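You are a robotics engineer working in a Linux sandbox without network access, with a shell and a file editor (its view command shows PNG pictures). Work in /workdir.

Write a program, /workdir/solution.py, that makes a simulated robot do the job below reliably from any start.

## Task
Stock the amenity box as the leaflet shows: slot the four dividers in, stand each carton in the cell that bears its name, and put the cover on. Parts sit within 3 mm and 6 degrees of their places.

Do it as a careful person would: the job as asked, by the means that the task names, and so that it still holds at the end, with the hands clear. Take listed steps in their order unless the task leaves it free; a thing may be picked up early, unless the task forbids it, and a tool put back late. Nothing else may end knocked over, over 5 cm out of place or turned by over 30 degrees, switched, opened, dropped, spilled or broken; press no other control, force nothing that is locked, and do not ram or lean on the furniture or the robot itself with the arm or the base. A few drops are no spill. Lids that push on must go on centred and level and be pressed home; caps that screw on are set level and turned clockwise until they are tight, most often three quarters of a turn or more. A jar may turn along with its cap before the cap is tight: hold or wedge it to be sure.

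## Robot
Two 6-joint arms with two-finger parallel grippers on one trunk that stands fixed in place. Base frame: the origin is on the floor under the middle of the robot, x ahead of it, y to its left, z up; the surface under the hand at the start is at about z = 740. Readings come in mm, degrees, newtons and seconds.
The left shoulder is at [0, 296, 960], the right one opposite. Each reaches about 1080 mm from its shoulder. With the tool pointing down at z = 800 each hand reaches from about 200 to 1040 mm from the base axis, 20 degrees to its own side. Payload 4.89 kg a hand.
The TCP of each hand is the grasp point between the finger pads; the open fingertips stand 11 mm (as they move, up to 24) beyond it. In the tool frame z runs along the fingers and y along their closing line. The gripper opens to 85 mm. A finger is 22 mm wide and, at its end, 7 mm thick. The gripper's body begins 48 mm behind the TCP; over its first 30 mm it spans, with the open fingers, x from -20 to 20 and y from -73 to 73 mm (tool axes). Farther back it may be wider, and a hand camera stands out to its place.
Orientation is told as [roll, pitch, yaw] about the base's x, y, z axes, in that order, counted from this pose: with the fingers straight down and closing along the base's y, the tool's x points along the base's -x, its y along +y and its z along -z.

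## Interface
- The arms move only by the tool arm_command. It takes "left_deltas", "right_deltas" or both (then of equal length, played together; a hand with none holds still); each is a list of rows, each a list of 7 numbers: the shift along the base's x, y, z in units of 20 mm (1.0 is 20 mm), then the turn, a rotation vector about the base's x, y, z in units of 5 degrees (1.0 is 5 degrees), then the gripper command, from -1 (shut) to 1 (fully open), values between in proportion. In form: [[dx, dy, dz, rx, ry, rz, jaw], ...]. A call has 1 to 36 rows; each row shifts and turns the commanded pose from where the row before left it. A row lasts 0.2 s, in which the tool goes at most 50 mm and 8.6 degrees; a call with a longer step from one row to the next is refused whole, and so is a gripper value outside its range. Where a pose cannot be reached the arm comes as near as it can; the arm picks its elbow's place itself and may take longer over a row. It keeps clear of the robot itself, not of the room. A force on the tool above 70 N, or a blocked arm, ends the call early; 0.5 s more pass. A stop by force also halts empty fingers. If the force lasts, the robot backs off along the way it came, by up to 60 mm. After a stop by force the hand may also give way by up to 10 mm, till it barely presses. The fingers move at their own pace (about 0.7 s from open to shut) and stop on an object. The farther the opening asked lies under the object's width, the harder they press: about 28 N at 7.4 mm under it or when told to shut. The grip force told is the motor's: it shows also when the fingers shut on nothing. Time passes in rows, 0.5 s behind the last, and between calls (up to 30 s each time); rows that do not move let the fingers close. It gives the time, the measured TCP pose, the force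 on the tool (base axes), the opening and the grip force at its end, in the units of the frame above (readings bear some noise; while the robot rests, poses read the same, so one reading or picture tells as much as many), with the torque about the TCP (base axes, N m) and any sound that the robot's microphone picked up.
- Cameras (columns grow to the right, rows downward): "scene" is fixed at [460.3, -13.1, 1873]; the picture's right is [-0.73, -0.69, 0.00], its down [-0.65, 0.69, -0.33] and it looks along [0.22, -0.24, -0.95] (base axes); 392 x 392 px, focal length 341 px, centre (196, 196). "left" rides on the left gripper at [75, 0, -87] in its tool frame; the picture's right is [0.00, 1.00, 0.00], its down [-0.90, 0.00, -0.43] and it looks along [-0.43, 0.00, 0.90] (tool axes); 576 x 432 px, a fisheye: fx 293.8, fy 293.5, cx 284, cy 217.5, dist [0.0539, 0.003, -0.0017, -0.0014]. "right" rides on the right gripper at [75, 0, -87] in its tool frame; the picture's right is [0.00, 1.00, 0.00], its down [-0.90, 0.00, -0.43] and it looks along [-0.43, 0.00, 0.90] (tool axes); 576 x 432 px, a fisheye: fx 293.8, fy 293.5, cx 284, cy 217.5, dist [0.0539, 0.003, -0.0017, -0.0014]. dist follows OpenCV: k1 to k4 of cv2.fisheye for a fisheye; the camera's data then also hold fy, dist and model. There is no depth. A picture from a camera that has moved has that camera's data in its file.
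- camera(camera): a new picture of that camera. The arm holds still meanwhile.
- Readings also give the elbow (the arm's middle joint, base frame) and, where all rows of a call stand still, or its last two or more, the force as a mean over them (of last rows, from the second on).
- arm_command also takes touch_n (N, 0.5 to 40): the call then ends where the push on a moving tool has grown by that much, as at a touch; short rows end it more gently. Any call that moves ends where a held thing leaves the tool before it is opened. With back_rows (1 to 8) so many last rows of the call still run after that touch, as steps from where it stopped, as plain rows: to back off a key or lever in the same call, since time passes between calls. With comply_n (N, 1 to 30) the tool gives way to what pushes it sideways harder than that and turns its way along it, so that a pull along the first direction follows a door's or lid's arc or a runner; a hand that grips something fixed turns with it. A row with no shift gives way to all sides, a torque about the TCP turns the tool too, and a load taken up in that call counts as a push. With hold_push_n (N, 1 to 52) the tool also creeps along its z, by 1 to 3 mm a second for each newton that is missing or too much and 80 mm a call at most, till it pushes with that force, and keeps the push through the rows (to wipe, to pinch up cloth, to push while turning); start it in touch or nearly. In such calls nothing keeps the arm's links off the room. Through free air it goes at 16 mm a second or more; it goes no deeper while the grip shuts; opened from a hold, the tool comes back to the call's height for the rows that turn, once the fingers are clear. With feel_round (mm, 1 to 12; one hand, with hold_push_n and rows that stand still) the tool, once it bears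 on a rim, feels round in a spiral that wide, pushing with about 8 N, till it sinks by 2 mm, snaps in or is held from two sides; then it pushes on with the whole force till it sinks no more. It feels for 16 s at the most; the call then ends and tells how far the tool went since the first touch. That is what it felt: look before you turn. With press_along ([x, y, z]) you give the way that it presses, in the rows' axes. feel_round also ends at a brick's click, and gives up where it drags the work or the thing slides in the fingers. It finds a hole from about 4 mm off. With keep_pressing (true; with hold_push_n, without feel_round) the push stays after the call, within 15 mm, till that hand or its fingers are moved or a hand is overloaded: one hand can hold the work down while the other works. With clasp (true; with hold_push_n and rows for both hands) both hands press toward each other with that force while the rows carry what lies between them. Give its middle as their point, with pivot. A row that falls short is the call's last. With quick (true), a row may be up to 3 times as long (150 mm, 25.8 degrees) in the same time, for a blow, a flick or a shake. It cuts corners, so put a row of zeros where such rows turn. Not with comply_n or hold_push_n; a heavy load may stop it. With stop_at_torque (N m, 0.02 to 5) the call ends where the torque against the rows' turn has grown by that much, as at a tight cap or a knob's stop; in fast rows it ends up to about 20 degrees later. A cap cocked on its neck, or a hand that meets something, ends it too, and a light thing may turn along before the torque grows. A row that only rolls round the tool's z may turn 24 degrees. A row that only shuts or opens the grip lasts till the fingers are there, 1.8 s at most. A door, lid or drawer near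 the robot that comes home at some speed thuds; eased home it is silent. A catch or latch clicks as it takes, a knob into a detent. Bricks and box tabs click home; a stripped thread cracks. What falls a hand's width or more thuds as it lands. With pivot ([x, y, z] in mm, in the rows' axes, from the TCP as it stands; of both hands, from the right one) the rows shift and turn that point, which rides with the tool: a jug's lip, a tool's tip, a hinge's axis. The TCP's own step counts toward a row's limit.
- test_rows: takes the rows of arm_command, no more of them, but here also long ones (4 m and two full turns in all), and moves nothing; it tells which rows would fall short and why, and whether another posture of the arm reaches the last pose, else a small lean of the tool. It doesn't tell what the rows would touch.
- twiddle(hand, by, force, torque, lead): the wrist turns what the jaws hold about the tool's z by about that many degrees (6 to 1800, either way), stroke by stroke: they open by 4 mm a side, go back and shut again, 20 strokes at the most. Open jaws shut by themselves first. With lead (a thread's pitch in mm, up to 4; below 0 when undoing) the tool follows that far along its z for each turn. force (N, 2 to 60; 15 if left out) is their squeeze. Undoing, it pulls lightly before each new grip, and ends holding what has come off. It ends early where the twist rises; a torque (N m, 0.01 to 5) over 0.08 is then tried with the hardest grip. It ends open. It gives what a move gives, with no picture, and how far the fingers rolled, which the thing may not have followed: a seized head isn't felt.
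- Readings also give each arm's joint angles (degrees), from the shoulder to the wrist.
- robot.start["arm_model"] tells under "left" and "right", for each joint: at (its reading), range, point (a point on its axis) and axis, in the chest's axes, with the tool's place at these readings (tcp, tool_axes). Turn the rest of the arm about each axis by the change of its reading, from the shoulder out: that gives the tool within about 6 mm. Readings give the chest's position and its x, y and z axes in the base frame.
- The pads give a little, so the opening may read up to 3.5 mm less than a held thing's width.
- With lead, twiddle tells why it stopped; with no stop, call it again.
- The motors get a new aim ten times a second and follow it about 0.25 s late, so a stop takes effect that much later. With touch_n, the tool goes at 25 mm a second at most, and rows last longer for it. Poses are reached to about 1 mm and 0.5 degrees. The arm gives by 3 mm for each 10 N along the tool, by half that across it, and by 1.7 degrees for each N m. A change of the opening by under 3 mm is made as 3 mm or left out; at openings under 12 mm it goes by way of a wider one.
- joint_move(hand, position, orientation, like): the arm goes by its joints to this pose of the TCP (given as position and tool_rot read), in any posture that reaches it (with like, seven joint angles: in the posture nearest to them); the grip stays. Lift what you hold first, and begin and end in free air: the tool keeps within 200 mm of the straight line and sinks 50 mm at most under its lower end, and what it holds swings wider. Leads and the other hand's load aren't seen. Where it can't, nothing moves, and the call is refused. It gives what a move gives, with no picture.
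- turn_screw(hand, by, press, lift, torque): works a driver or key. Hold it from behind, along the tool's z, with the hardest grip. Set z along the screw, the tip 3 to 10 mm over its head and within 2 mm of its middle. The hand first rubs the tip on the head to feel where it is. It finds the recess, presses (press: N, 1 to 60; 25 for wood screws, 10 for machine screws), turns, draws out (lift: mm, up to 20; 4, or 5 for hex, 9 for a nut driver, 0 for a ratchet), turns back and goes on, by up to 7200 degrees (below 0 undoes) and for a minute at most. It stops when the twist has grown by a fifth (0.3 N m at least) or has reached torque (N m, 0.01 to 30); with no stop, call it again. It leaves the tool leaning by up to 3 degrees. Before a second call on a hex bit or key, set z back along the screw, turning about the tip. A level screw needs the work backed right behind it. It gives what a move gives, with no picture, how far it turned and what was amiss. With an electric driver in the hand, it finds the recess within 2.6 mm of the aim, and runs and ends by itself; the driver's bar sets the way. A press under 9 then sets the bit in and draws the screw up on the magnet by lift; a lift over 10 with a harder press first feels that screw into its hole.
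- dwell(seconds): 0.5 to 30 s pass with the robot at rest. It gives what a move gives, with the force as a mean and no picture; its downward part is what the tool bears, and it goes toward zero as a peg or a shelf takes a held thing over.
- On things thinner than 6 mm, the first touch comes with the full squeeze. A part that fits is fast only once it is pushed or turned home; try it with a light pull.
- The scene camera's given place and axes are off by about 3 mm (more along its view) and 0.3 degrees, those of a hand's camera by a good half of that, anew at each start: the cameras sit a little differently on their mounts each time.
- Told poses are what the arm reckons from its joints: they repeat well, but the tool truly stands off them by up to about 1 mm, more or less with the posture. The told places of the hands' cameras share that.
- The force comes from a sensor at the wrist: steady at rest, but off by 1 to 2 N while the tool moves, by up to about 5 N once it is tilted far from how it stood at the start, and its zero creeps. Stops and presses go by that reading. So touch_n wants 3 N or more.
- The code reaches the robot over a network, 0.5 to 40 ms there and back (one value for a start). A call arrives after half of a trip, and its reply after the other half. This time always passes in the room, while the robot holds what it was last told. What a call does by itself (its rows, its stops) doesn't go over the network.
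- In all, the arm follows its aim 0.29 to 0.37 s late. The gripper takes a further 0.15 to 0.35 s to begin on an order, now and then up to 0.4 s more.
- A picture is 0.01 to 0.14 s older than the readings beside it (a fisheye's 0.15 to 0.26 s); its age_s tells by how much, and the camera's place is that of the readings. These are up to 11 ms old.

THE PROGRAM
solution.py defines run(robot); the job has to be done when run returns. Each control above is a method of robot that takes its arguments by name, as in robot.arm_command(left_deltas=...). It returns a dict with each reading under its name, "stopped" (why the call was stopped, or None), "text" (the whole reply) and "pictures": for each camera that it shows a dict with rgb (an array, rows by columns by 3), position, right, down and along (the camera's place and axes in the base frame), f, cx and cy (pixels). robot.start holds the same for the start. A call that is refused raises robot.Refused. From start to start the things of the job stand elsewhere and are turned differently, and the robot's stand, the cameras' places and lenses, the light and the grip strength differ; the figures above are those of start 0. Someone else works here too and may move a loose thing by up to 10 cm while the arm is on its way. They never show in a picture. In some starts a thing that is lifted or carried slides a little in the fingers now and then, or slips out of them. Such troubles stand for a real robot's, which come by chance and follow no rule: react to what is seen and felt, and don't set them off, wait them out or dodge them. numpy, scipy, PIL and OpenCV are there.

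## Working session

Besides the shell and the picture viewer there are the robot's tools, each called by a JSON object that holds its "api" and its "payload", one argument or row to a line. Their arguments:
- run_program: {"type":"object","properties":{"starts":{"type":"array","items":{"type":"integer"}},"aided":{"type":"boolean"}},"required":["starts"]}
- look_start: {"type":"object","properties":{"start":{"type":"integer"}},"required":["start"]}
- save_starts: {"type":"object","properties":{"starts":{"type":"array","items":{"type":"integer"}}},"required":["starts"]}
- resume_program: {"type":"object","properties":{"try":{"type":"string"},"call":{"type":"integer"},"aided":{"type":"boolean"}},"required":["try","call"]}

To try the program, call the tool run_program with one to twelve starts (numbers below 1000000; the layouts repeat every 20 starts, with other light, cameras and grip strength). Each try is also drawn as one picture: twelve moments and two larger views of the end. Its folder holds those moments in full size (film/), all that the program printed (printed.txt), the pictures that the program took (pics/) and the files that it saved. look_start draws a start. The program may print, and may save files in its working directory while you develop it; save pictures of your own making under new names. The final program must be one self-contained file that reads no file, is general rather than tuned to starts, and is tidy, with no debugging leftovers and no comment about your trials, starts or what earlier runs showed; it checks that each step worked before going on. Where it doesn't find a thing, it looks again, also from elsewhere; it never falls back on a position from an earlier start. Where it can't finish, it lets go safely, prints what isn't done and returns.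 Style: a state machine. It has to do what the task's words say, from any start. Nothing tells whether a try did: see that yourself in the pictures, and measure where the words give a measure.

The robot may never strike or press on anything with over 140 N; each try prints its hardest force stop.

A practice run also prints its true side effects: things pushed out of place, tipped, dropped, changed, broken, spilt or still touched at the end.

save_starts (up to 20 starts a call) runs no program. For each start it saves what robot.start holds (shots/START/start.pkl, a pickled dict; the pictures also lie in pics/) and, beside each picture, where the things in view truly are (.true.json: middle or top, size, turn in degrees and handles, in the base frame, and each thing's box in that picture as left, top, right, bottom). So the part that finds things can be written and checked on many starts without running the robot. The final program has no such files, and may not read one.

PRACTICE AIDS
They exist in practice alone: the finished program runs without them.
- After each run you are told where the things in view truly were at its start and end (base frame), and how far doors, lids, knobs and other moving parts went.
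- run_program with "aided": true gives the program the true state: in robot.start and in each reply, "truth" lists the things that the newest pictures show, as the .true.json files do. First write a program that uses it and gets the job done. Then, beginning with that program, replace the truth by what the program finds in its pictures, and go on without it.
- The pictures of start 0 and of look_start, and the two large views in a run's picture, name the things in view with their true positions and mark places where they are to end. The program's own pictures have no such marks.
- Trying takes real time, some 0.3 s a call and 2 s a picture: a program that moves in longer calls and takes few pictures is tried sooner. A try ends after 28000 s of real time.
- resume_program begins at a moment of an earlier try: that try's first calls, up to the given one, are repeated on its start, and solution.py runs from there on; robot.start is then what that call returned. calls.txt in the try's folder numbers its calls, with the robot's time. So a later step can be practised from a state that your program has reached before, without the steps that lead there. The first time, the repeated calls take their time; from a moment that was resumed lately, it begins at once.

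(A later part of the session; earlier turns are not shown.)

```bash
cd /workdir && ls && wc -l src/*.py
```

```text
acc.py
build.sh
cam.py
core.py
data.py
dbg.py
drop.py
ed.py
ev.sh
fall.py
gm.py
jd.sh
lg.sh
mkdrop.sh
mont.py
off.py
only_div.py
pics
rec.sh
runs
shots
sm.sh
solution.py
src
src_v1
src_v2
src_v3
src_v4
start0
summ.py
t1.py
t10.py
t11.py
t12.py
t13.py
t14.py
t15.py
t16.py
t17.py
t18.py
t19.py
t2.py
t20.py
t21.py
t22.py
t23.py
t24.py
t25.py
t26.py
t27.py
t28.py
t29.py
t3.py
t30.py
t30b.py
t31.py
t31b.py
t32.py
t33.py
t34.py
t35.py
t36.py
t37.py
t38.py
t39.py
t4.py
t40.sh
t41.py
t42.py
t43.py
t44.py
t5.py
t6.py
t7.py
t8.py
t9.py
t_seek.py
v
x1.py
x2.py
x3.py
x4.py
x5.py
x6.py
xlib.py
  221 src/a_kit.py
  208 src/b_shapes.py
  371 src/c_see.py
  116 src/d_arm.py
  285 src/e_plan.py
  599 src/f_job.py
  106 src/z_dev.py
 1906 total
```

```bash
cd /workdir && cat src/a_kit.py src/b_shapes.py
```

```text
"""Stock the amenity box: four dividers, nine cartons and the cover, in the leaflet's order.

Lengths are in mm and angles in degrees; poses are 4 x 4 matrices in the base frame.
A hand's frame lies at its TCP, with z up from the fingertips, y along the closing line
and the camera on the -x side. A part's frame lies in the middle of its underside.
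"""
import collections
import copy
import enum
import itertools

import cv2
import numpy as np
from scipy.spatial.transform import Rotation

# ---------------------------------------------------------------- the kit

TABLE_Z = 740.0
BASE_SIZE = (334.2, 136.4, 7.5)
WALL_OUTER = (322.2, 123.8)
WALL = 9.0
FLOOR = BASE_SIZE[2]
RIM = 29.5
RIM_CHAMFER = 2.0
ROW_PITCH = 37.0
END_COLUMN = 120.7
GROOVE_X = 86.6
GROOVE_Y = ROW_PITCH / 2
LONG_DIVIDER = (311.0, 5.0, 22.0)
SHORT_DIVIDER = (113.0, 5.0, 22.0)
LONG_CARTON = (160.0, 22.0, 34.0)
SHORT_CARTON = (55.0, 22.0, 34.0)
LONG_LABEL = (150.0, 20.0)
SHORT_LABEL = (52.0, 20.0)
COVER_SIZE = (137.0, 335.0, 40.0)
KNOB_SIZE = (22.0, 22.0, 22.0)
STAND_SIZE = (90.0, 160.0, 13.0)
STAND_SEAT = 5.0
STAND_SLOTS = ((21.0, LONG_DIVIDER), (63.0, LONG_DIVIDER),
               (-63.0, SHORT_DIVIDER), (-21.0, SHORT_DIVIDER))
LEAFLET_WIDTH = 420.0
LEAFLET_HEIGHT = 268.0
LEAFLET_LEAN = 0.55

# name, colour of carton and label, column and row of the cell
CELLS = (("shoe sponge", "black", -1, 1), ("cotton buds", "pink", -1, 0),
         ("shower cap", "blue", -1, -1), ("comb", "white", 0, 1),
         ("dental kit", "green", 0, 0), ("dental kit", "green", 0, -1),
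         ("hand cream", "red", 1, 1), ("ear plugs", "purple", 1, 0),
         ("sewing kit", "yellow", 1, -1))

# hue (direction of log R/G, log B/G against the grey table): middle, half span, least strength
HUES = {"wood": (-58, 17, 0.24), "yellow": (-82, 8, 0.40), "red": (-6, 15, 0.36),
        "pink": (17, 17, 0.20), "purple": (63, 22, 0.18), "blue": (133, 28, 0.20),
        "green": (-146, 28, 0.18)}

# ---------------------------------------------------------------- the robot

CAMERA_PLACE = np.array([-75.0, 0.0, 87.5])
CAMERA_AXES = np.array([[0.0, 1.0, 0.0], [0.9028, 0.0, 0.4301], [0.4301, 0.0, -0.9028]])
FULL_OPENING = 85.2
ROW_UNITS = np.array([20.0, 20.0, 20.0, 5.0, 5.0, 5.0])
MAX_ROWS = 36
MAX_YAW = 128.0
MAX_TILT = 54.0
END_PITCHES = (45.0, -45.0)
WRIST_HEIGHT = 242.0
WRIST_ASIDE = 134.0
WRIST_AHEAD = 100.0
ARM_LENGTH = 806.0

# the outer rows of cartons are set this far outward, so that a finger fits in between
FINGER_ROOM = 0.8

# ways round an obstacle: how far to rise above both ends, and how far to swing toward the robot
ROUTES = ((None, 0), (0, 0), (25, 0), (50, 0), (0, 80), (25, 80), (50, 160), (100, 160))

# shifts, along and across a part, that may bring it out of a tight spot
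NUDGES = ((0, 12), (0, -12), (0, 25), (0, -25), (35, 0), (-35, 0), (60, 0), (-60, 0))


# ---------------------------------------------------------------- geometry

def pose(x=0.0, y=0.0, z=0.0, yaw=0.0, pitch=0.0, roll=0.0):
    matrix = np.eye(4)
    matrix[:3, :3] = Rotation.from_euler("xyz", [roll, pitch, yaw], degrees=True).as_matrix()
    matrix[:3, 3] = x, y, z
    return matrix


def inverse(matrix):
    return np.linalg.inv(matrix)


def transform(matrix, points):
    return np.asarray(points, float) @ matrix[:3, :3].T + matrix[:3, 3]


def raised(matrix, height):
    return pose(z=height) @ matrix


def at_height(matrix, z):
    return raised(matrix, z - matrix[2, 3])


def yaw_of(matrix):
    return float(np.degrees(np.arctan2(matrix[1, 0], matrix[0, 0])))


def tilt_of(matrix):
    return float(np.degrees(np.arccos(np.clip(matrix[2, 2], -1.0, 1.0))))


def wrap(angle, period=360.0):
    return (angle + period / 2) % period - period / 2


def difference(goal, now):
    """The shift and the rotation vector (base axes) that take one pose to another."""
    turn = Rotation.from_matrix(goal[:3, :3] @ now[:3, :3].T).as_rotvec(degrees=True)
    return np.r_[goal[:3, 3] - now[:3, 3], turn]


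def step_pose(step):
    """The pose that a shift and a rotation vector stand for."""
    matrix = pose(*step[:3])
    matrix[:3, :3] = Rotation.from_rotvec(step[3:], degrees=True).as_matrix()
    return matrix


def step_of(matrix):
    return difference(matrix, np.eye(4))


def angles_of(matrix):
    """Yaw, pitch and roll."""
    return Rotation.from_matrix(matrix[:3, :3]).as_euler("xyz", degrees=True)[::-1]


def levelled(matrix, z):
    return pose(matrix[0, 3], matrix[1, 3], z, yaw_of(matrix))


def slid(matrix, x, y=0.0):
    """A pose shifted level, along and across its own heading."""
    return pose(*(levelled(matrix, 0.0)[:3, :2] @ (x, y))) @ matrix


def backed(hand, distance):
    """A hand's pose drawn back: as steeply upward as the plane of its pads allows."""
    way = np.array([0.0, 0.0, 1.0]) - hand[2, 1] * hand[:3, 1]
    return pose(*(distance * way / np.linalg.norm(way))) @ hand


def distance_of(one, other):
    return float(np.linalg.norm(one[:3, 3] - other[:3, 3]))


def between(start, goal, stride, turn):
    """Evenly spaced poses after the start, up to the goal."""
    first, last = (np.r_[matrix[:3, 3], angles_of(matrix)] for matrix in (start, goal))
    count = max(np.linalg.norm((last - first)[:3]) / stride,
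                np.linalg.norm((last - first)[3:]) / turn)
    return [pose(*step) for step in np.linspace(first, last, max(1, int(np.ceil(count))) + 1)[1:]]


def ramp(value, low, high):
    return np.clip((value - low) / (high - low), 0.0, 1.0)


def block(size, x=0.0, y=0.0, z=0.0):
    """The low and the high corner of a cuboid that stands on the given point."""
    half = np.array([size[0] / 2, size[1] / 2, 0.0])
    foot = np.array([x, y, z])
    return np.array([foot - half, foot + half + [0.0, 0.0, size[2]]])


def corners(cuboid):
    return np.array(list(itertools.product(*cuboid.T)))


def bounds_of(points):
    return np.array([points.min(0), points.max(0)])


def lattice(xs, ys):
    return [(x, y) for x in xs for y in ys]


def tip_reach(width):
    """How far the fingertips stand beyond the TCP at an opening."""
    return float(np.interp(width, [0, 21, 32, 43, 64, 85], [24, 24, 23.3, 22.1, 17.9, 11]))


def gripper_pieces(width):
    """Convex pieces (corner points, hand frame) that cover fingers, links and palm."""
    half, tip = width / 2, -tip_reach(width)
    finger = ((half, tip), (half + 8, tip), (half + 14, tip + 17), (half + 17, tip + 40),
              (half, tip + 40))
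    links = ((half + 2, tip + 41), (half + 27, tip + 41), (9, 64), (9, 75), (74, 75), (74, 50))
    pieces = [corners(block((40, 80, 40), z=60))]
    for side in (-1, 1):
        for profile, depth in ((finger, 11.5), (links, 16.0)):
            pieces.append(np.array([(x, side * y, z) for x in (-depth, depth)
                                    for y, z in profile]))
    return pieces


def gripper_balls(width):
    """Balls (x, y, z, radius; hand frame) that stand for fingers, palm, camera and wrist."""
    half, tip = width / 2, -tip_reach(width)
    balls = [(0, 0, 85, 42), (*CAMERA_PLACE + (0, 0, 10), 30), (0, 0, 150, 50), (0, 0, 240, 70)]
    for side in (-1, 1):
        balls += [(x, side * (half + 4.0), tip + 4, 4.0) for x in (-7, 0, 7)]
        balls += [(x, side * (half + 6.8), tip + 12, 6.8) for x in (-5, 0, 5)]
        balls += [(x, side * (half + 7.3), tip + 22, 7.3) for x in (-5, 5)]
        balls += [(0, side * (half + 15), tip + 46, 16), (0, side * 54, 62, 20)]
    return np.array(balls, float)


# ---------------------------------------------------------------- shapes

class Shape:
    """What a thing looks like: solid blocks, sampled edges, and a sketch for the search."""

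    def __init__(self, size, colour, creases=False):
        self.size, self.colour = np.array(size), colour
        self.creases = creases      # whether edges between two lit faces are looked for
        self.blocks = []
        self.sketch = []
        self.postures = [pose()]    # the ways it can come to rest
        self.marks = []             # (x, z) on its side faces where print or a notch shows
        self.windows = []           # level patches on it that are of another colour
        self.points = np.zeros((0, 3))
        self.along = np.zeros((0, 3))
        self.faces = np.zeros((0, 2, 3))
        self.colours = np.zeros(0, dtype=str)
        self.flat = np.zeros(0, dtype=bool)

    def add_edge(self, start, end, face, other_face, colour, flat=False):
        """An edge between two faces; of a flat patch, the other face points out of it."""
        start, end = np.array(start, float), np.array(end, float)
        length = np.linalg.norm(end - start)
        count = max(5, int(length / 2.5))
        margin = min(1.5, length / 4) / length
        shares = np.linspace(margin, 1 - margin, count)[:, None]
        self.points = np.r_[self.points, start + shares * (end - start)]
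        self.along = np.r_[self.along, np.tile((end - start) / length, (count, 1))]
        self.faces = np.r_[self.faces, np.tile([face, other_face], (count, 1, 1))]
        self.colours = np.r_[self.colours, [colour] * count]
        self.flat = np.r_[self.flat, [flat] * count]

    def add_patch(self, cuboid, colour, facing=2, high=1):
        """The outline of one face of a cuboid (its top, unless told), as a flat patch."""
        for axis, side in itertools.product({0, 1, 2} - {facing}, (0, 1)):
            ends = cuboid.copy()
            ends[:, facing], ends[:, axis] = cuboid[high, facing], cuboid[side, axis]
            self.add_edge(*ends, np.eye(3)[facing] * (2 * high - 1),
                          np.eye(3)[axis] * (2 * side - 1), colour, flat=True)

    def add_outline(self, cuboid, colour):
        """The twelve edges of a cuboid."""
        for first, second in ((2, 0), (2, 1), (1, 0)):
            for one, two in itertools.product((0, 1), (0, 1)):
                ends = cuboid.copy()
                ends[:, first], ends[:, second] = cuboid[one, first], cuboid[two, second]
                self.add_edge(*ends, np.eye(3)[first] * (2 * one - 1),
                              np.eye(3)[second] * (2 * two - 1), colour)


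def slab_sketch(size, colour, margin=7.0):
    """A cuboid from above: the colour on its top, and not around it."""
    length, width = size[0] / 2, size[1] / 2
    xs = np.linspace(-length + 4, length - 4, max(3, int(length / 12) + 2))
    ys = np.linspace(-width + 4, width - 4, max(3, int(width / 12) + 2))
    return [(colour, size[2], 1.0, lattice(xs, ys)),
            (colour, size[2], -0.6, lattice(xs, (-width - margin, width + margin))),
            (colour, size[2], -0.4, lattice((-length - margin, length + margin), ys))]


def fallen_sketch(size, colour):
    """A cuboid that may lie on something of its own colour: its edges count too."""
    length, width = size[0] / 2, size[1] / 2
    xs = np.linspace(-length + 4, length - 4, max(3, int(length / 12) + 2))
    sketch = slab_sketch(size, colour) + [
        ("edge", size[2], 0.7, lattice(xs, (-width, width))),
        ("edge", size[2], 0.2, lattice((-length, length), (-width / 2, width / 2)))]
    if colour == "wood" and width > 8.0:
        sketch.append(("edge", size[2], -0.3, lattice(xs, [0.0])))
    return sketch


def carton_shape(size, colour):
    shape = Shape(size, colour, creases=True)
    shape.blocks = [block(size)]
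    cues = {"white": "white lit", "black": "black lit/black dark/black"}.get(
        colour, f"{colour} lit/{colour}")
    shape.add_outline(block(np.subtract(size, (0.3, 0.4, 0.0))), cues)
    shape.postures += [pose(roll=90.0)] + [pose(pitch=90.0)] * (size == SHORT_CARTON)
    shape.marks = lattice(np.arange(-22.0, 23.0), np.arange(19.0, 27.0))
    ring = np.array(size[:2]) / 2 + 18.0
    shape.sketch = slab_sketch(size, colour) + [
        ("table", 0.0, 0.3, lattice((-ring[0], 0, ring[0]), (-ring[1], ring[1]))
         + lattice((-ring[0], ring[0]), [0]))]
    return shape


def divider_shape(size):
    shape = Shape(size, "wood")
    shape.blocks = [block(size)]
    x, y, z = size[0] / 2, size[1] / 2, size[2]
    cues = "wood lit"
    for side in (-1, 1):
        shape.add_edge((-x, side * y, z), (x, side * y, z), (0, 0, 1), (0, side, 0), cues, True)
        shape.add_patch(block(size), cues, facing=1, high=max(side, 0))
        for level, face in ((0.0, (0, 0, -1)), (z, (0, 0, 1))):
            shape.add_edge((side * x, -y, level), (side * x, y, level), face, (side, 0, 0), cues)
    notch, low = (GROOVE_X, 13.0) if size == LONG_DIVIDER else (GROOVE_Y, 2.0)
    xs = notch + np.arange(-6.0, 7.0)
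    shape.postures += [pose(roll=90.0)]
    shape.marks = lattice(np.r_[-xs, xs], low + np.arange(8.0))
    return shape


def gripper_shape(width):
    """A whole hand, with its camera and wrist, as something to keep clear of."""
    shape = Shape((40.0, 146.0, 100.0), "black")
    shape.blocks = [bounds_of(piece) for piece in gripper_pieces(width)]
    shape.blocks += [block((90, 90, 200), z=100), block((60, 60, 60), *CAMERA_PLACE - (0, 0, 20))]
    return shape


def fingertips_shape():
    """The edges of the fully open fingers that stand out in the hand's own picture."""
    shape = Shape((22.0, 100.0, 36.0), "black")
    tip = -tip_reach(FULL_OPENING)
    for side in (-1, 1):
        y, inward = side * FULL_OPENING / 2, (0, -side, 0)
        shape.add_edge((-8.8, y, tip), (-8.8, y + side * 6, tip), (-1, 0, 0), (0, 0, -1), "black")
        shape.add_edge((-8, y, tip), (8, y, tip), inward, (0, 0, -1), "black")
        shape.add_edge((11, y, tip + 3), (11, y, tip + 33), inward, (1, 0, 0), "black")
    return shape


def box_shape(dividers=()):
    """The box, with the dividers (size and seat) that stand in it."""
    shape = Shape((*BASE_SIZE[:2], RIM), "wood")
    shape.blocks = [block(BASE_SIZE)]
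    for bevel, top in ((0.0, RIM - RIM_CHAMFER), (RIM_CHAMFER, RIM)):
        length, width = np.subtract(WALL_OUTER, 2 * bevel)
        wall, height = WALL - bevel, top - FLOOR
        for side in (-1, 1):
            shape.blocks += [block((length, wall, height), y=side * (width - wall) / 2, z=FLOOR),
                             block((wall, width, height), x=side * (length - wall) / 2, z=FLOOR)]
    shape.add_outline(block(BASE_SIZE), "wood")
    shape.add_outline(block((*WALL_OUTER, RIM - RIM_CHAMFER - FLOOR), z=FLOOR), "wood")
    for _, colour, column, row in CELLS:
        label = block((*(SHORT_LABEL if column else LONG_LABEL), 0.0),
                      column * END_COLUMN, row * ROW_PITCH, FLOOR)
        shape.add_patch(label, f"{colour} plain")
        shape.windows.append(label + [[2.0, 2.0, 0.0], [-2.0, -2.0, 0.0]])
    for size, seat in dividers:
        shape.blocks.append(bounds_of(transform(seat, block(size))))
        shape.add_patch(shape.blocks[-1], "lit")
    return shape


def box_sketch(stocked):
    """The box from above, with cartons in the cells whose numbers are given."""
    rim = (lattice(np.linspace(-150, 150, 9), (-57, 57)) + lattice((-156, 156), (-35, 0, 35)))
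    around = (lattice(np.linspace(-150, 150, 7), (-82, 82)) + lattice((-182, 182), (-35, 0, 35)))
    sketch = [("wood", RIM, 0.4, rim), ("wood", FLOOR, -0.3, around)]
    for number, (_, colour, column, row) in enumerate(CELLS):
        xs = column * END_COLUMN + np.array((-15, 0, 15) if column else (-65, -45, 45, 65))
        height = FLOOR + (SHORT_CARTON[2] if number in stocked else 0.0)
        sketch.append((colour, height, 0.6 / len(CELLS),
                       lattice(xs, row * ROW_PITCH + np.array((-5, 5)))))
    return sketch


def cover_shape():
    shape = Shape(COVER_SIZE, "wood", creases=True)
    shape.blocks = [block(COVER_SIZE), block(KNOB_SIZE, z=COVER_SIZE[2])]
    shape.add_outline(block(COVER_SIZE), "wood")
    shape.sketch = slab_sketch(COVER_SIZE, "wood", margin=9.0)
    shape.sketch[0] = ("wood", COVER_SIZE[2], 1.0,
                       lattice(np.linspace(-63, 63, 7), np.linspace(-162, 162, 10)))
    return shape


def stand_shape():
    shape = Shape(STAND_SIZE, "wood")
    shape.blocks = [block(STAND_SIZE)]
    shape.add_outline(block(STAND_SIZE), "wood")
    return shape


def stand_sketch(slots):
    """The stand from above, with dividers in the slots whose numbers are given."""
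    top = STAND_SEAT + LONG_DIVIDER[2]
    sketch = [("wood", STAND_SIZE[2], 0.6, lattice((-39, 0, 39), np.linspace(-74, 74, 7))),
              ("wood", STAND_SIZE[2], -0.5, lattice((-30, 0, 30), (-92, 92))),
              ("wood", STAND_SIZE[2], -0.5, lattice((-54, 54), (-42, 0, 42)))]
    xs = np.r_[np.linspace(-150, -65, 5), np.linspace(65, 150, 5)]
    ys = [y for number, (y, size) in enumerate(STAND_SLOTS)
          if number in slots and size == LONG_DIVIDER]
    sketch.append(("wood", top - 5, 0.4, lattice(xs, ys)) if ys
                  else ("wood", STAND_SIZE[2], 0.4, lattice((-39, 39), (-74, -42, 0, 42, 74))))
    return sketch


def leaflet_shape():
    """The leaflet's frame lies in the middle of its lower edge; it leans back along +x."""
    shape = Shape((LEAFLET_HEIGHT * LEAFLET_LEAN, LEAFLET_WIDTH, LEAFLET_HEIGHT), "paper")
    half = LEAFLET_WIDTH / 2
    for z in np.arange(0.0, LEAFLET_HEIGHT, 30.0):
        front = z * LEAFLET_LEAN
        shape.blocks.append(np.array([[front, -half, z], [210.0, half, z + 30.0]]))
    ys = np.linspace(-half + 6, half - 6, 12)
    shape.sketch = [("paper", 9.0, 0.4, lattice([6.0], ys)),
                    ("paper", 3.0, -0.5, lattice([-9.0], ys))]
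    for z in (30.0, 70.0, 110.0):
        x = [z * LEAFLET_LEAN]
        shape.sketch += [("paper", z, 0.2, lattice(x, (-half + 5, -70, 70, half - 5))),
                         ("paper", z, -0.17, lattice(x, (-half - 12, half + 12)))]
    return shape
```

```bash
cd /workdir && cat src/c_see.py
```

```text
# ---------------------------------------------------------------- pictures

NARROW_SLIT = 8.0
END_ON = 0.968
TWEAK = 0.01
TWEAKS = [step_pose(TWEAK * axis) for axis in np.eye(6)]
LIFTS = (0.0, 13.0, 28.0, 41.0)
LEANS = ((0.0, 0.0), (30.0, 0.0), (-30.0, 0.0), (0.0, 30.0), (0.0, -30.0))


def sample(image, pixels):
    """Values of an image at (column, row) places of any array shape."""
    flat = pixels.reshape(-1, 2).astype(np.float32)
    padded = np.resize(flat, (len(flat) // 512 + 1, 512, 2))
    values = cv2.remap(image, padded, None, cv2.INTER_LINEAR, borderMode=cv2.BORDER_CONSTANT)
    values = values.reshape(-1, *image.shape[2:])[:len(flat)]
    return values.reshape(pixels.shape[:-1] + image.shape[2:])


def hidden(eye, points, things):
    """Which of the points lie behind a block of these things, seen from the eye."""
    result = np.zeros(len(points), dtype=bool)
    for shape, where in things:
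        way = (points - eye) @ where[:3, :3]
        way = np.where(np.abs(way) < 1e-9, 1e-9, way).T
        bounds = np.reshape(shape.blocks, (-1, 2, 3)) + [[0.3], [-0.3]]
        bounds -= (eye - where[:3, 3]) @ where[:3, :3]
        shares = bounds[..., None] / way
        enter, leave = shares.min(1).max(1), shares.max(1).min(1)
        result |= ((enter < leave) & (enter < 1.0) & (leave > 0.0)).any(0)
    return result


class View:
    """A hand camera's picture, with its lens and its colours set against the grey table."""

    def __init__(self, picture, hand, width, grey, mount):
        self.hand, self.eye = hand, transform(hand, CAMERA_PLACE + mount)
        self.axes = CAMERA_AXES @ hand[:3, :3].T
        self.focal = np.array([picture["f"], picture.get("fy", picture["f"])])
        self.centre = np.array([picture["cx"], picture["cy"]])
        self.dist = picture.get("dist", np.zeros(4))
        self.image = cv2.GaussianBlur(picture["rgb"].astype(np.float32), (0, 0), 0.7)
        self.free = self._free_pixels(width)
        logs = np.log(self.image + 4.0)
        self.grey = self._table_grey(logs, grey)
        logs -= self.grey
        self.level = logs[..., 1]
        self.tint = logs[..., 0] - self.level, logs[..., 2] - self.level
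        self._evidence = {}

    def project(self, points):
        local = (np.asarray(points, float) - self.eye) @ self.axes.T
        radius = np.hypot(local[..., 0], local[..., 1]) + 1e-9
        angle = np.minimum(np.arctan2(radius, local[..., 2]), 1.6)
        bent = angle * np.polyval(np.r_[self.dist[::-1], 1.0], angle * angle)
        return self.centre + self.focal * local[..., :2] * (bent / radius)[..., None]

    def _free_pixels(self, width):
        """1 where the picture shows the room, 0 where it shows the gripper or the lens's rim."""
        rows, columns = self.image.shape[:2]
        free = np.zeros((rows, columns), np.uint8)
        cv2.circle(free, tuple(int(c) for c in self.centre), int(1.12 * self.focal[0]), 1, -1)
        free[:3], free[-3:], free[:, :3], free[:, -3:] = 0, 0, 0, 0
        pieces = gripper_pieces(width)
        if width < NARROW_SLIT:
            pieces = [np.concatenate(pieces)]
        for piece in pieces:
            outline = self.project(transform(self.hand, piece))
            cv2.fillConvexPoly(free, cv2.convexHull(np.round(outline).astype(np.int32)), 0)
        free[int(self.centre[1] + 0.6 * self.focal[1]):] = 0
        return free.astype(np.float32)

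    def _table_grey(self, logs, earlier):
        """The table's log colour; the camera's earlier value serves where little of it shows."""
        xs, ys = np.meshgrid(np.arange(450.0, 1000.0, 5.0), np.arange(-600.0, 600.0, 5.0))
        pixels = self.project(np.stack([xs, ys, np.full_like(xs, TABLE_Z)], -1)).reshape(-1, 2)
        values = sample(logs, pixels)[sample(self.free, pixels) > 0.99]
        cast = np.zeros(3) if earlier is None else earlier - earlier[1]
        tints = values - values[:, 1:2] - cast
        values = values[np.abs(tints).max(1, initial=0.0) < (0.3 if earlier is None else 0.12)]
        if len(values) >= 200:
            return np.median(values, axis=0)
        return np.median(logs.reshape(-1, 3), axis=0) if earlier is None else earlier

    def evidence(self, colour):
        """How well each pixel agrees with a colour, from 0 to 1."""
        if colour not in self._evidence:
            self._evidence[colour] = self._weigh(colour).astype(np.float32)
        return self._evidence[colour]

    def _weigh(self, colour):
        strength = np.hypot(*self.tint)
        if colour in ("lit", "crease"):
            return 2.5 * (self.level + self.tint[0])
        if colour == "dark":
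            return -2.5 * self.level
        if colour == "edge":
            logs = np.log(self.image + 4.0)
            slopes = [cv2.Sobel(logs, -1, *order, scale=0.125) for order in ((1, 0), (0, 1))]
            steep = np.sqrt(np.sum(np.square(slopes), axis=(0, 3)))
            return cv2.dilate(ramp(steep, 0.03, 0.1), np.ones((3, 3)))
        if colour == "plain":
            return 1.0 - self.evidence("wood")
        if colour == "paper":
            return cv2.dilate(ramp(strength, 0.25, 0.15) * ramp(self.level, 0.05, 0.25),
                              np.ones((3, 3)))
        if colour == "white":
            return ramp(strength, 0.28, 0.16) * ramp(self.level, 0.08, 0.36)
        if colour == "black":
            return ramp(strength, 0.28, 0.16) * ramp(self.level, -0.3, -0.62)
        if colour == "table":
            return ramp(strength, 0.16, 0.09) * ramp(np.abs(self.level + 0.15), 0.62, 0.45)
        middle, span, least = HUES[colour]
        off = np.abs(wrap(np.degrees(np.arctan2(self.tint[1], self.tint[0])) - middle))
        return ramp(off, span + 3.0, span - 3.0) * ramp(strength, 0.6 * least, 1.3 * least)


def mark_visible(mask, view, points, things, radius, value):
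    for pixel in view.project(points[~hidden(view.eye, points, things)]):
        cv2.circle(mask, (round(pixel[0]), round(pixel[1])), radius, value, -1)


def unscreened(view, screens, edges_only):
    """1 where a picture is not taken up by known things' own colour, or by their edges."""
    free = np.ones_like(view.free)
    for shape, where in screens:
        if edges_only:
            wire = Shape(shape.size, shape.colour)
            for cuboid in shape.blocks:
                wire.add_outline(cuboid, shape.colour)
            points = transform(where, np.r_[wire.points, shape.points])
            mark_visible(free, view, points, screens, 2, 0)
            continue
        points = np.concatenate([corners(cuboid) for cuboid in shape.blocks])
        outline = np.round(view.project(transform(where, points))).astype(np.int32)
        cv2.fillConvexPoly(free, cv2.convexHull(outline), 0.0)
        for low, high in shape.windows:
            xs, ys = (np.arange(low[k], high[k], 2.0) for k in (0, 1))
            points = [(x, y, low[2]) for x, y in lattice(xs, ys)]
            mark_visible(free, view, transform(where, points), screens, 1, 1)
    return free * view.free


class Plan:
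    """The table seen from above, blended from several views, without the things that are known."""

    def __init__(self, views, screens=()):
        self.views, self.screens = views, screens
        self._free = {}

    def free(self, edges_only):
        if edges_only not in self._free:
            self._free[edges_only] = [unscreened(view, self.screens, edges_only)
                                      for view in self.views]
        return self._free[edges_only]

    def novelty(self, shape, where):
        """The share of a shape's edges that the known things do not account for."""
        shares = [sample(free, edges_in_view(view, shape, where, self.screens)[1])
                  for view, free in zip(self.views, self.free(True))]
        return float(np.concatenate(shares).mean())

    def evidence(self, colour, z, xs, ys):
        """The evidence for a colour at the points of a grid on a level plane."""
        grid = np.stack([*np.meshgrid(xs, ys, indexing="ij"), np.full((len(xs), len(ys)), z)], -1)
        total, weights = np.zeros(grid.shape[:2]), np.full(grid.shape[:2], 1e-9)
        for view, free in zip(self.views, self.free(colour == "edge")):
            pixels = view.project(grid)
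            weight = sample(free, pixels) * (300.0 / np.linalg.norm(grid - view.eye, axis=-1)) ** 4
            unprinted = cv2.morphologyEx(view.evidence(colour), cv2.MORPH_CLOSE, np.ones((5, 5)))
            total += weight * sample(unprinted, pixels)
            weights += weight
        return (total / weights).astype(np.float32)

    def scan(self, sketch, area, cell, yaws, barred):
        """Try a sketch at every place of a grid and every yaw; gives the best score and pose."""
        pad = int(max(np.hypot(*point) for *_, points in sketch for point in points) / cell) + 2
        xs, ys = (low + cell * np.arange(-pad, int((high - low) / cell) + 1 + pad)
                  for low, high in area)
        maps = {key: self.evidence(*key, xs, ys) for key in {part[:2] for part in sketch}}
        xs, ys = xs[pad:-pad], ys[pad:-pad]
        penalty = np.zeros((len(xs), len(ys)), np.float32)
        for spot, radius in barred:
            penalty[np.hypot(xs[:, None] - spot[0], ys[None, :] - spot[1]) < radius] = -2.0
        best = (-np.inf, None)
        for yaw in yaws:
            turn, score = pose(yaw=yaw)[:2, :2], penalty.copy()
            for colour, z, weight, points in sketch:
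                part = np.zeros_like(score)
                for i, j in np.round(np.array(points) @ turn.T / cell).astype(int) + pad:
                    part += maps[colour, z][i:i + len(xs), j:j + len(ys)]
                score += part * (weight / len(points))
            i, j = np.unravel_index(score.argmax(), score.shape)
            if score[i, j] > best[0]:
                best = (float(score[i, j]), pose(xs[i], ys[j], TABLE_Z, yaw))
        return best

    def seek(self, sketch, area, yaws, barred=(), lift=0.0):
        """The score (about 1 at best) and the pose of a sketch's best match within an area."""
        sketch = [(colour, TABLE_Z + lift + z, *rest) for colour, z, *rest in sketch]
        _, rough = self.scan(sketch, area, 4.0, yaws, barred)
        yaws = yaw_of(rough) + np.arange(-6.0, 6.1, 1.0)
        score, found = self.scan(sketch, around(rough, 8.0), 1.0, yaws, barred)
        return score, raised(found, lift)


def around(where, radius):
    return [(middle - radius, middle + radius) for middle in where[:2, 3]]


class Fit:
    """A fitted pose, the share of the edges in view that bear it out, and its spread."""

    def __init__(self, where, agree=np.zeros(0, bool), creases=np.zeros(0, bool),
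                 spread=np.full(6, np.inf)):
        self.pose, self.spread = where, spread
        self.count = int(agree[~creases].sum())
        self.support = self.count / max(1, np.sum(~creases))
        self.merit = self.support * self.count
        self.balance = int(agree.sum() - (~agree[~creases]).sum())

    def sound(self, least, spread=np.inf):
        return self.support >= least and self.count >= 20 and self.spread[:2].max() <= spread


def edges_in_view(view, shape, where, others):
    """The shape's edge points that the view shows, with their outward normals in the picture."""
    points, turn = transform(where, shape.points), where[:3, :3]
    faces, along = shape.faces @ turn.T, shape.along @ turn.T
    sight = view.eye - points
    ray = sight / np.linalg.norm(sight, axis=1)[:, None]
    facing = np.einsum("nij,nj->ni", faces, ray)
    crease = (facing > 0).all(1) & ~shape.flat
    upper = faces[:, 0, 2] >= faces[:, 1, 2]
    first = shape.flat | np.where(crease, upper, facing[:, 0] > 0)
    outward = np.where(first[:, None], faces[:, 1], faces[:, 0])
    seen = np.where(shape.flat, (facing[:, 0] > 0.1) & (faces[:, 0, 2] > 0.5), (facing > 0).any(1))
    seen &= ~crease | (shape.creases & (facing.min(1) > 0.12) & (faces[:, :, 2].max(1) > 0.7))
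    seen &= np.abs(np.sum(along * ray, axis=1)) < END_ON
    pixels = view.project(points)
    tangent = view.project(points + along) - pixels
    normal = tangent[:, ::-1] * [1, -1] / (np.linalg.norm(tangent, axis=1)[:, None] + 1e-9)
    normal *= np.sign(np.sum(normal * (view.project(points + outward) - pixels), 1))[:, None]
    for offset in (-2.5, 2.5):
        seen &= sample(view.free, pixels + offset * normal) > 0.99
    seen[seen] = ~hidden(view.eye, points[seen], [(shape, where), *others])
    for offset in (-1.2, 1.2):
        beside, flat = points + offset * outward, seen & shape.flat
        seen[flat] = ~hidden(view.eye, beside[flat], [(shape, where)])
        seen[seen] = ~hidden(view.eye, beside[seen], others)
    alike = [(other, at) for other, at in [(shape, where), *others] if other.colour == shape.colour]
    outline = seen & ~crease & ~shape.flat
    seen[outline] = ~hidden(view.eye, (points - 0.8 * sight)[outline], alike)
    colours = np.where(crease, "crease", shape.colours)
    return shape.points[seen], pixels[seen], normal[seen], colours[seen]


def fall_of(view, cue, lines):
    """How far the evidence for a cue falls along lines; "lit/red" counts only out of red."""
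    cue, _, ground = cue.partition("/")
    values = sample(view.evidence(cue), lines)
    fall = np.minimum(values[:, :-10] - values[:, 10:], 1.0)
    return fall * sample(view.evidence(ground), lines[:, :-10]) if ground else fall


def match_edges(view, pixels, normals, colours, reach):
    """The strongest step out of each point's colour along its normal: offset and strength."""
    offsets = np.arange(-reach - 2.5, reach + 2.51, 0.5)
    lines = pixels[:, None] + offsets[None, :, None] * normals[:, None]
    profile = sample(view.image, lines) / np.exp(view.grey[1])
    contrast = np.linalg.norm(profile[:, 6:-4] - profile[:, 4:-6], axis=-1)
    drop = np.zeros_like(contrast)
    for colour in set(colours):
        drop[colours == colour] = np.max([fall_of(view, cue, lines[colours == colour])
                                          for cue in colour.split()], axis=0)
    offsets = offsets[5:-5]
    peak = np.zeros(contrast.shape, dtype=bool)
    peak[:, 1:-1] = (contrast[:, 1:-1] >= contrast[:, :-2]) & (contrast[:, 1:-1] > contrast[:, 2:])
    peak &= sample(view.free, lines[:, 5:-5]) > 0.99
    merit = np.sqrt(contrast) * ramp(drop, 0.05, 0.5) * peak
    best = np.clip((merit * (1 - 0.4 * (offsets / reach) ** 2)).argmax(1), 1, len(offsets) - 2)
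    rows = np.arange(len(best))
    before, middle, after = (contrast[rows, best + k] for k in (-1, 0, 1))
    fine = 0.25 * (before - after) / np.minimum(before - 2 * middle + after, -1e-6)
    return offsets[best] + np.clip(fine, -0.3, 0.3), ramp(merit[rows, best], 0.08, 0.3)


def fit_edges(views, shape, guess, leeway, others=(), reaches=(8, 5, 3, 2, 2)):
    """Fit a shape's edges to the views; leeway is how far each of six level axes may be off."""
    frame = start = levelled(guess, guess[2, 3])
    attitude, stiffness = inverse(start) @ guess, np.diag(1.0 / np.square(leeway))
    result = Fit(guess)
    for reach in reaches:
        misses, slopes, weights, creases = [], [], [], []
        for view in views:
            points, pixels, normals, colours = edges_in_view(view, shape, frame @ attitude, others)
            if len(points) < 5:
                continue
            miss, weight = match_edges(view, pixels, normals, colours, reach)
            moved = [view.project(transform(frame @ tweak @ attitude, points)) for tweak in TWEAKS]
            slopes.append(np.sum((np.array(moved) - pixels) * normals, -1).T / TWEAK)
            misses.append(miss)
            weights.append(weight)
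            creases.append(colours == "crease")
        if not misses:
            return Fit(guess)
        misses, slopes, weights, creases = map(np.concatenate, (misses, slopes, weights, creases))
        drift, step = step_of(inverse(start) @ frame), np.zeros(6)
        for scale in np.geomspace(reach, max(0.5, reach / 6), 6):
            trust = weights / (1 + ((misses - slopes @ step) / scale) ** 2) ** 2
            normal = slopes.T @ (trust[:, None] * slopes) + stiffness
            step = np.linalg.solve(normal, slopes.T @ (trust * misses) - stiffness @ drift)
        frame = frame @ step_pose(step)
        agree = (np.abs(misses - slopes @ step) < 1.0) & (weights > 0.2)
        result = Fit(frame @ attitude, agree, creases, np.sqrt(np.diag(np.linalg.inv(normal))))
    return result


def fit_nearby(views, shape, guess, leeway, others, shifts):
    """The fit from a guess, unless a start along or across the shape gives a far better one."""
    best = Fit(guess)
    for shift in shifts:
        fit = fit_edges(views, shape, slid(guess, *shift), leeway, others)
        if fit.merit > 1.2 * best.merit:
            best = fit
        if best.sound(0.85, spread=0.6):
            break
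    return best


def fit_fallen(views, shape, guess, others):
    """Fit a thing in any posture; from above, an upright slat does not show how it leans."""
    roll = 0.5 if shape.size[1] < 8.0 and tilt_of(guess) < 20.0 else 20.0
    return fit_edges(views, shape, guess, (10, 10, 10, roll, 10, 10), others, (12, 8, 5, 3, 2, 2))


def fallen_guesses(plan, shape, area):
    """Rough poses of a thing that stands, lies or leans, on the table or on top of others."""
    length, _, height = shape.size
    yaws = np.arange(0.0, 180.0, min(5.0, 600.0 / shape.size.max()))
    for posture, lift in itertools.product(shape.postures, LIFTS):
        size, barred = np.abs(transform(posture, shape.size)), []
        for _ in range(2):
            _, where = plan.seek(fallen_sketch(size, shape.colour), area, yaws, barred, lift)
            barred.append((where[:2, 3], 20.0))
            for lean, pitch in LEANS:
                pitch *= min(1.0, 60.0 / length)
                yield (where @ pose(z=size[2] / 2, pitch=pitch, roll=lean) @ posture
                       @ pose(z=-height / 2))


def right_way_up(views, shape, where):
    """Of a pose and the same turned over, the one that the marks on the thing's side bear out."""
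    over = where @ pose(z=shape.size[2], roll=180.0)
    if min(tilt_of(where), tilt_of(over)) < 55.0:
        return min(where, over, key=tilt_of)

    def shades(view, candidate):
        sight = transform(inverse(candidate), view.eye)
        face = np.sign(sight[1]) * shape.size[1] / 2
        pixels = view.project(transform(candidate, [(x, face, z) for x, z in shape.marks]))
        weight = sample(view.free, pixels).min() * ramp(abs(sight[1] / np.linalg.norm(sight)),
                                                        0.2, 0.5)
        return np.log(sample(view.image, pixels) + 4.0).std(0).sum(), weight

    lead = 0.0
    for view in views:
        (one, weight), (other, other_weight) = shades(view, where), shades(view, over)
        lead += min(weight, other_weight) * (one - other)
    return where if lead > 0 else over
```

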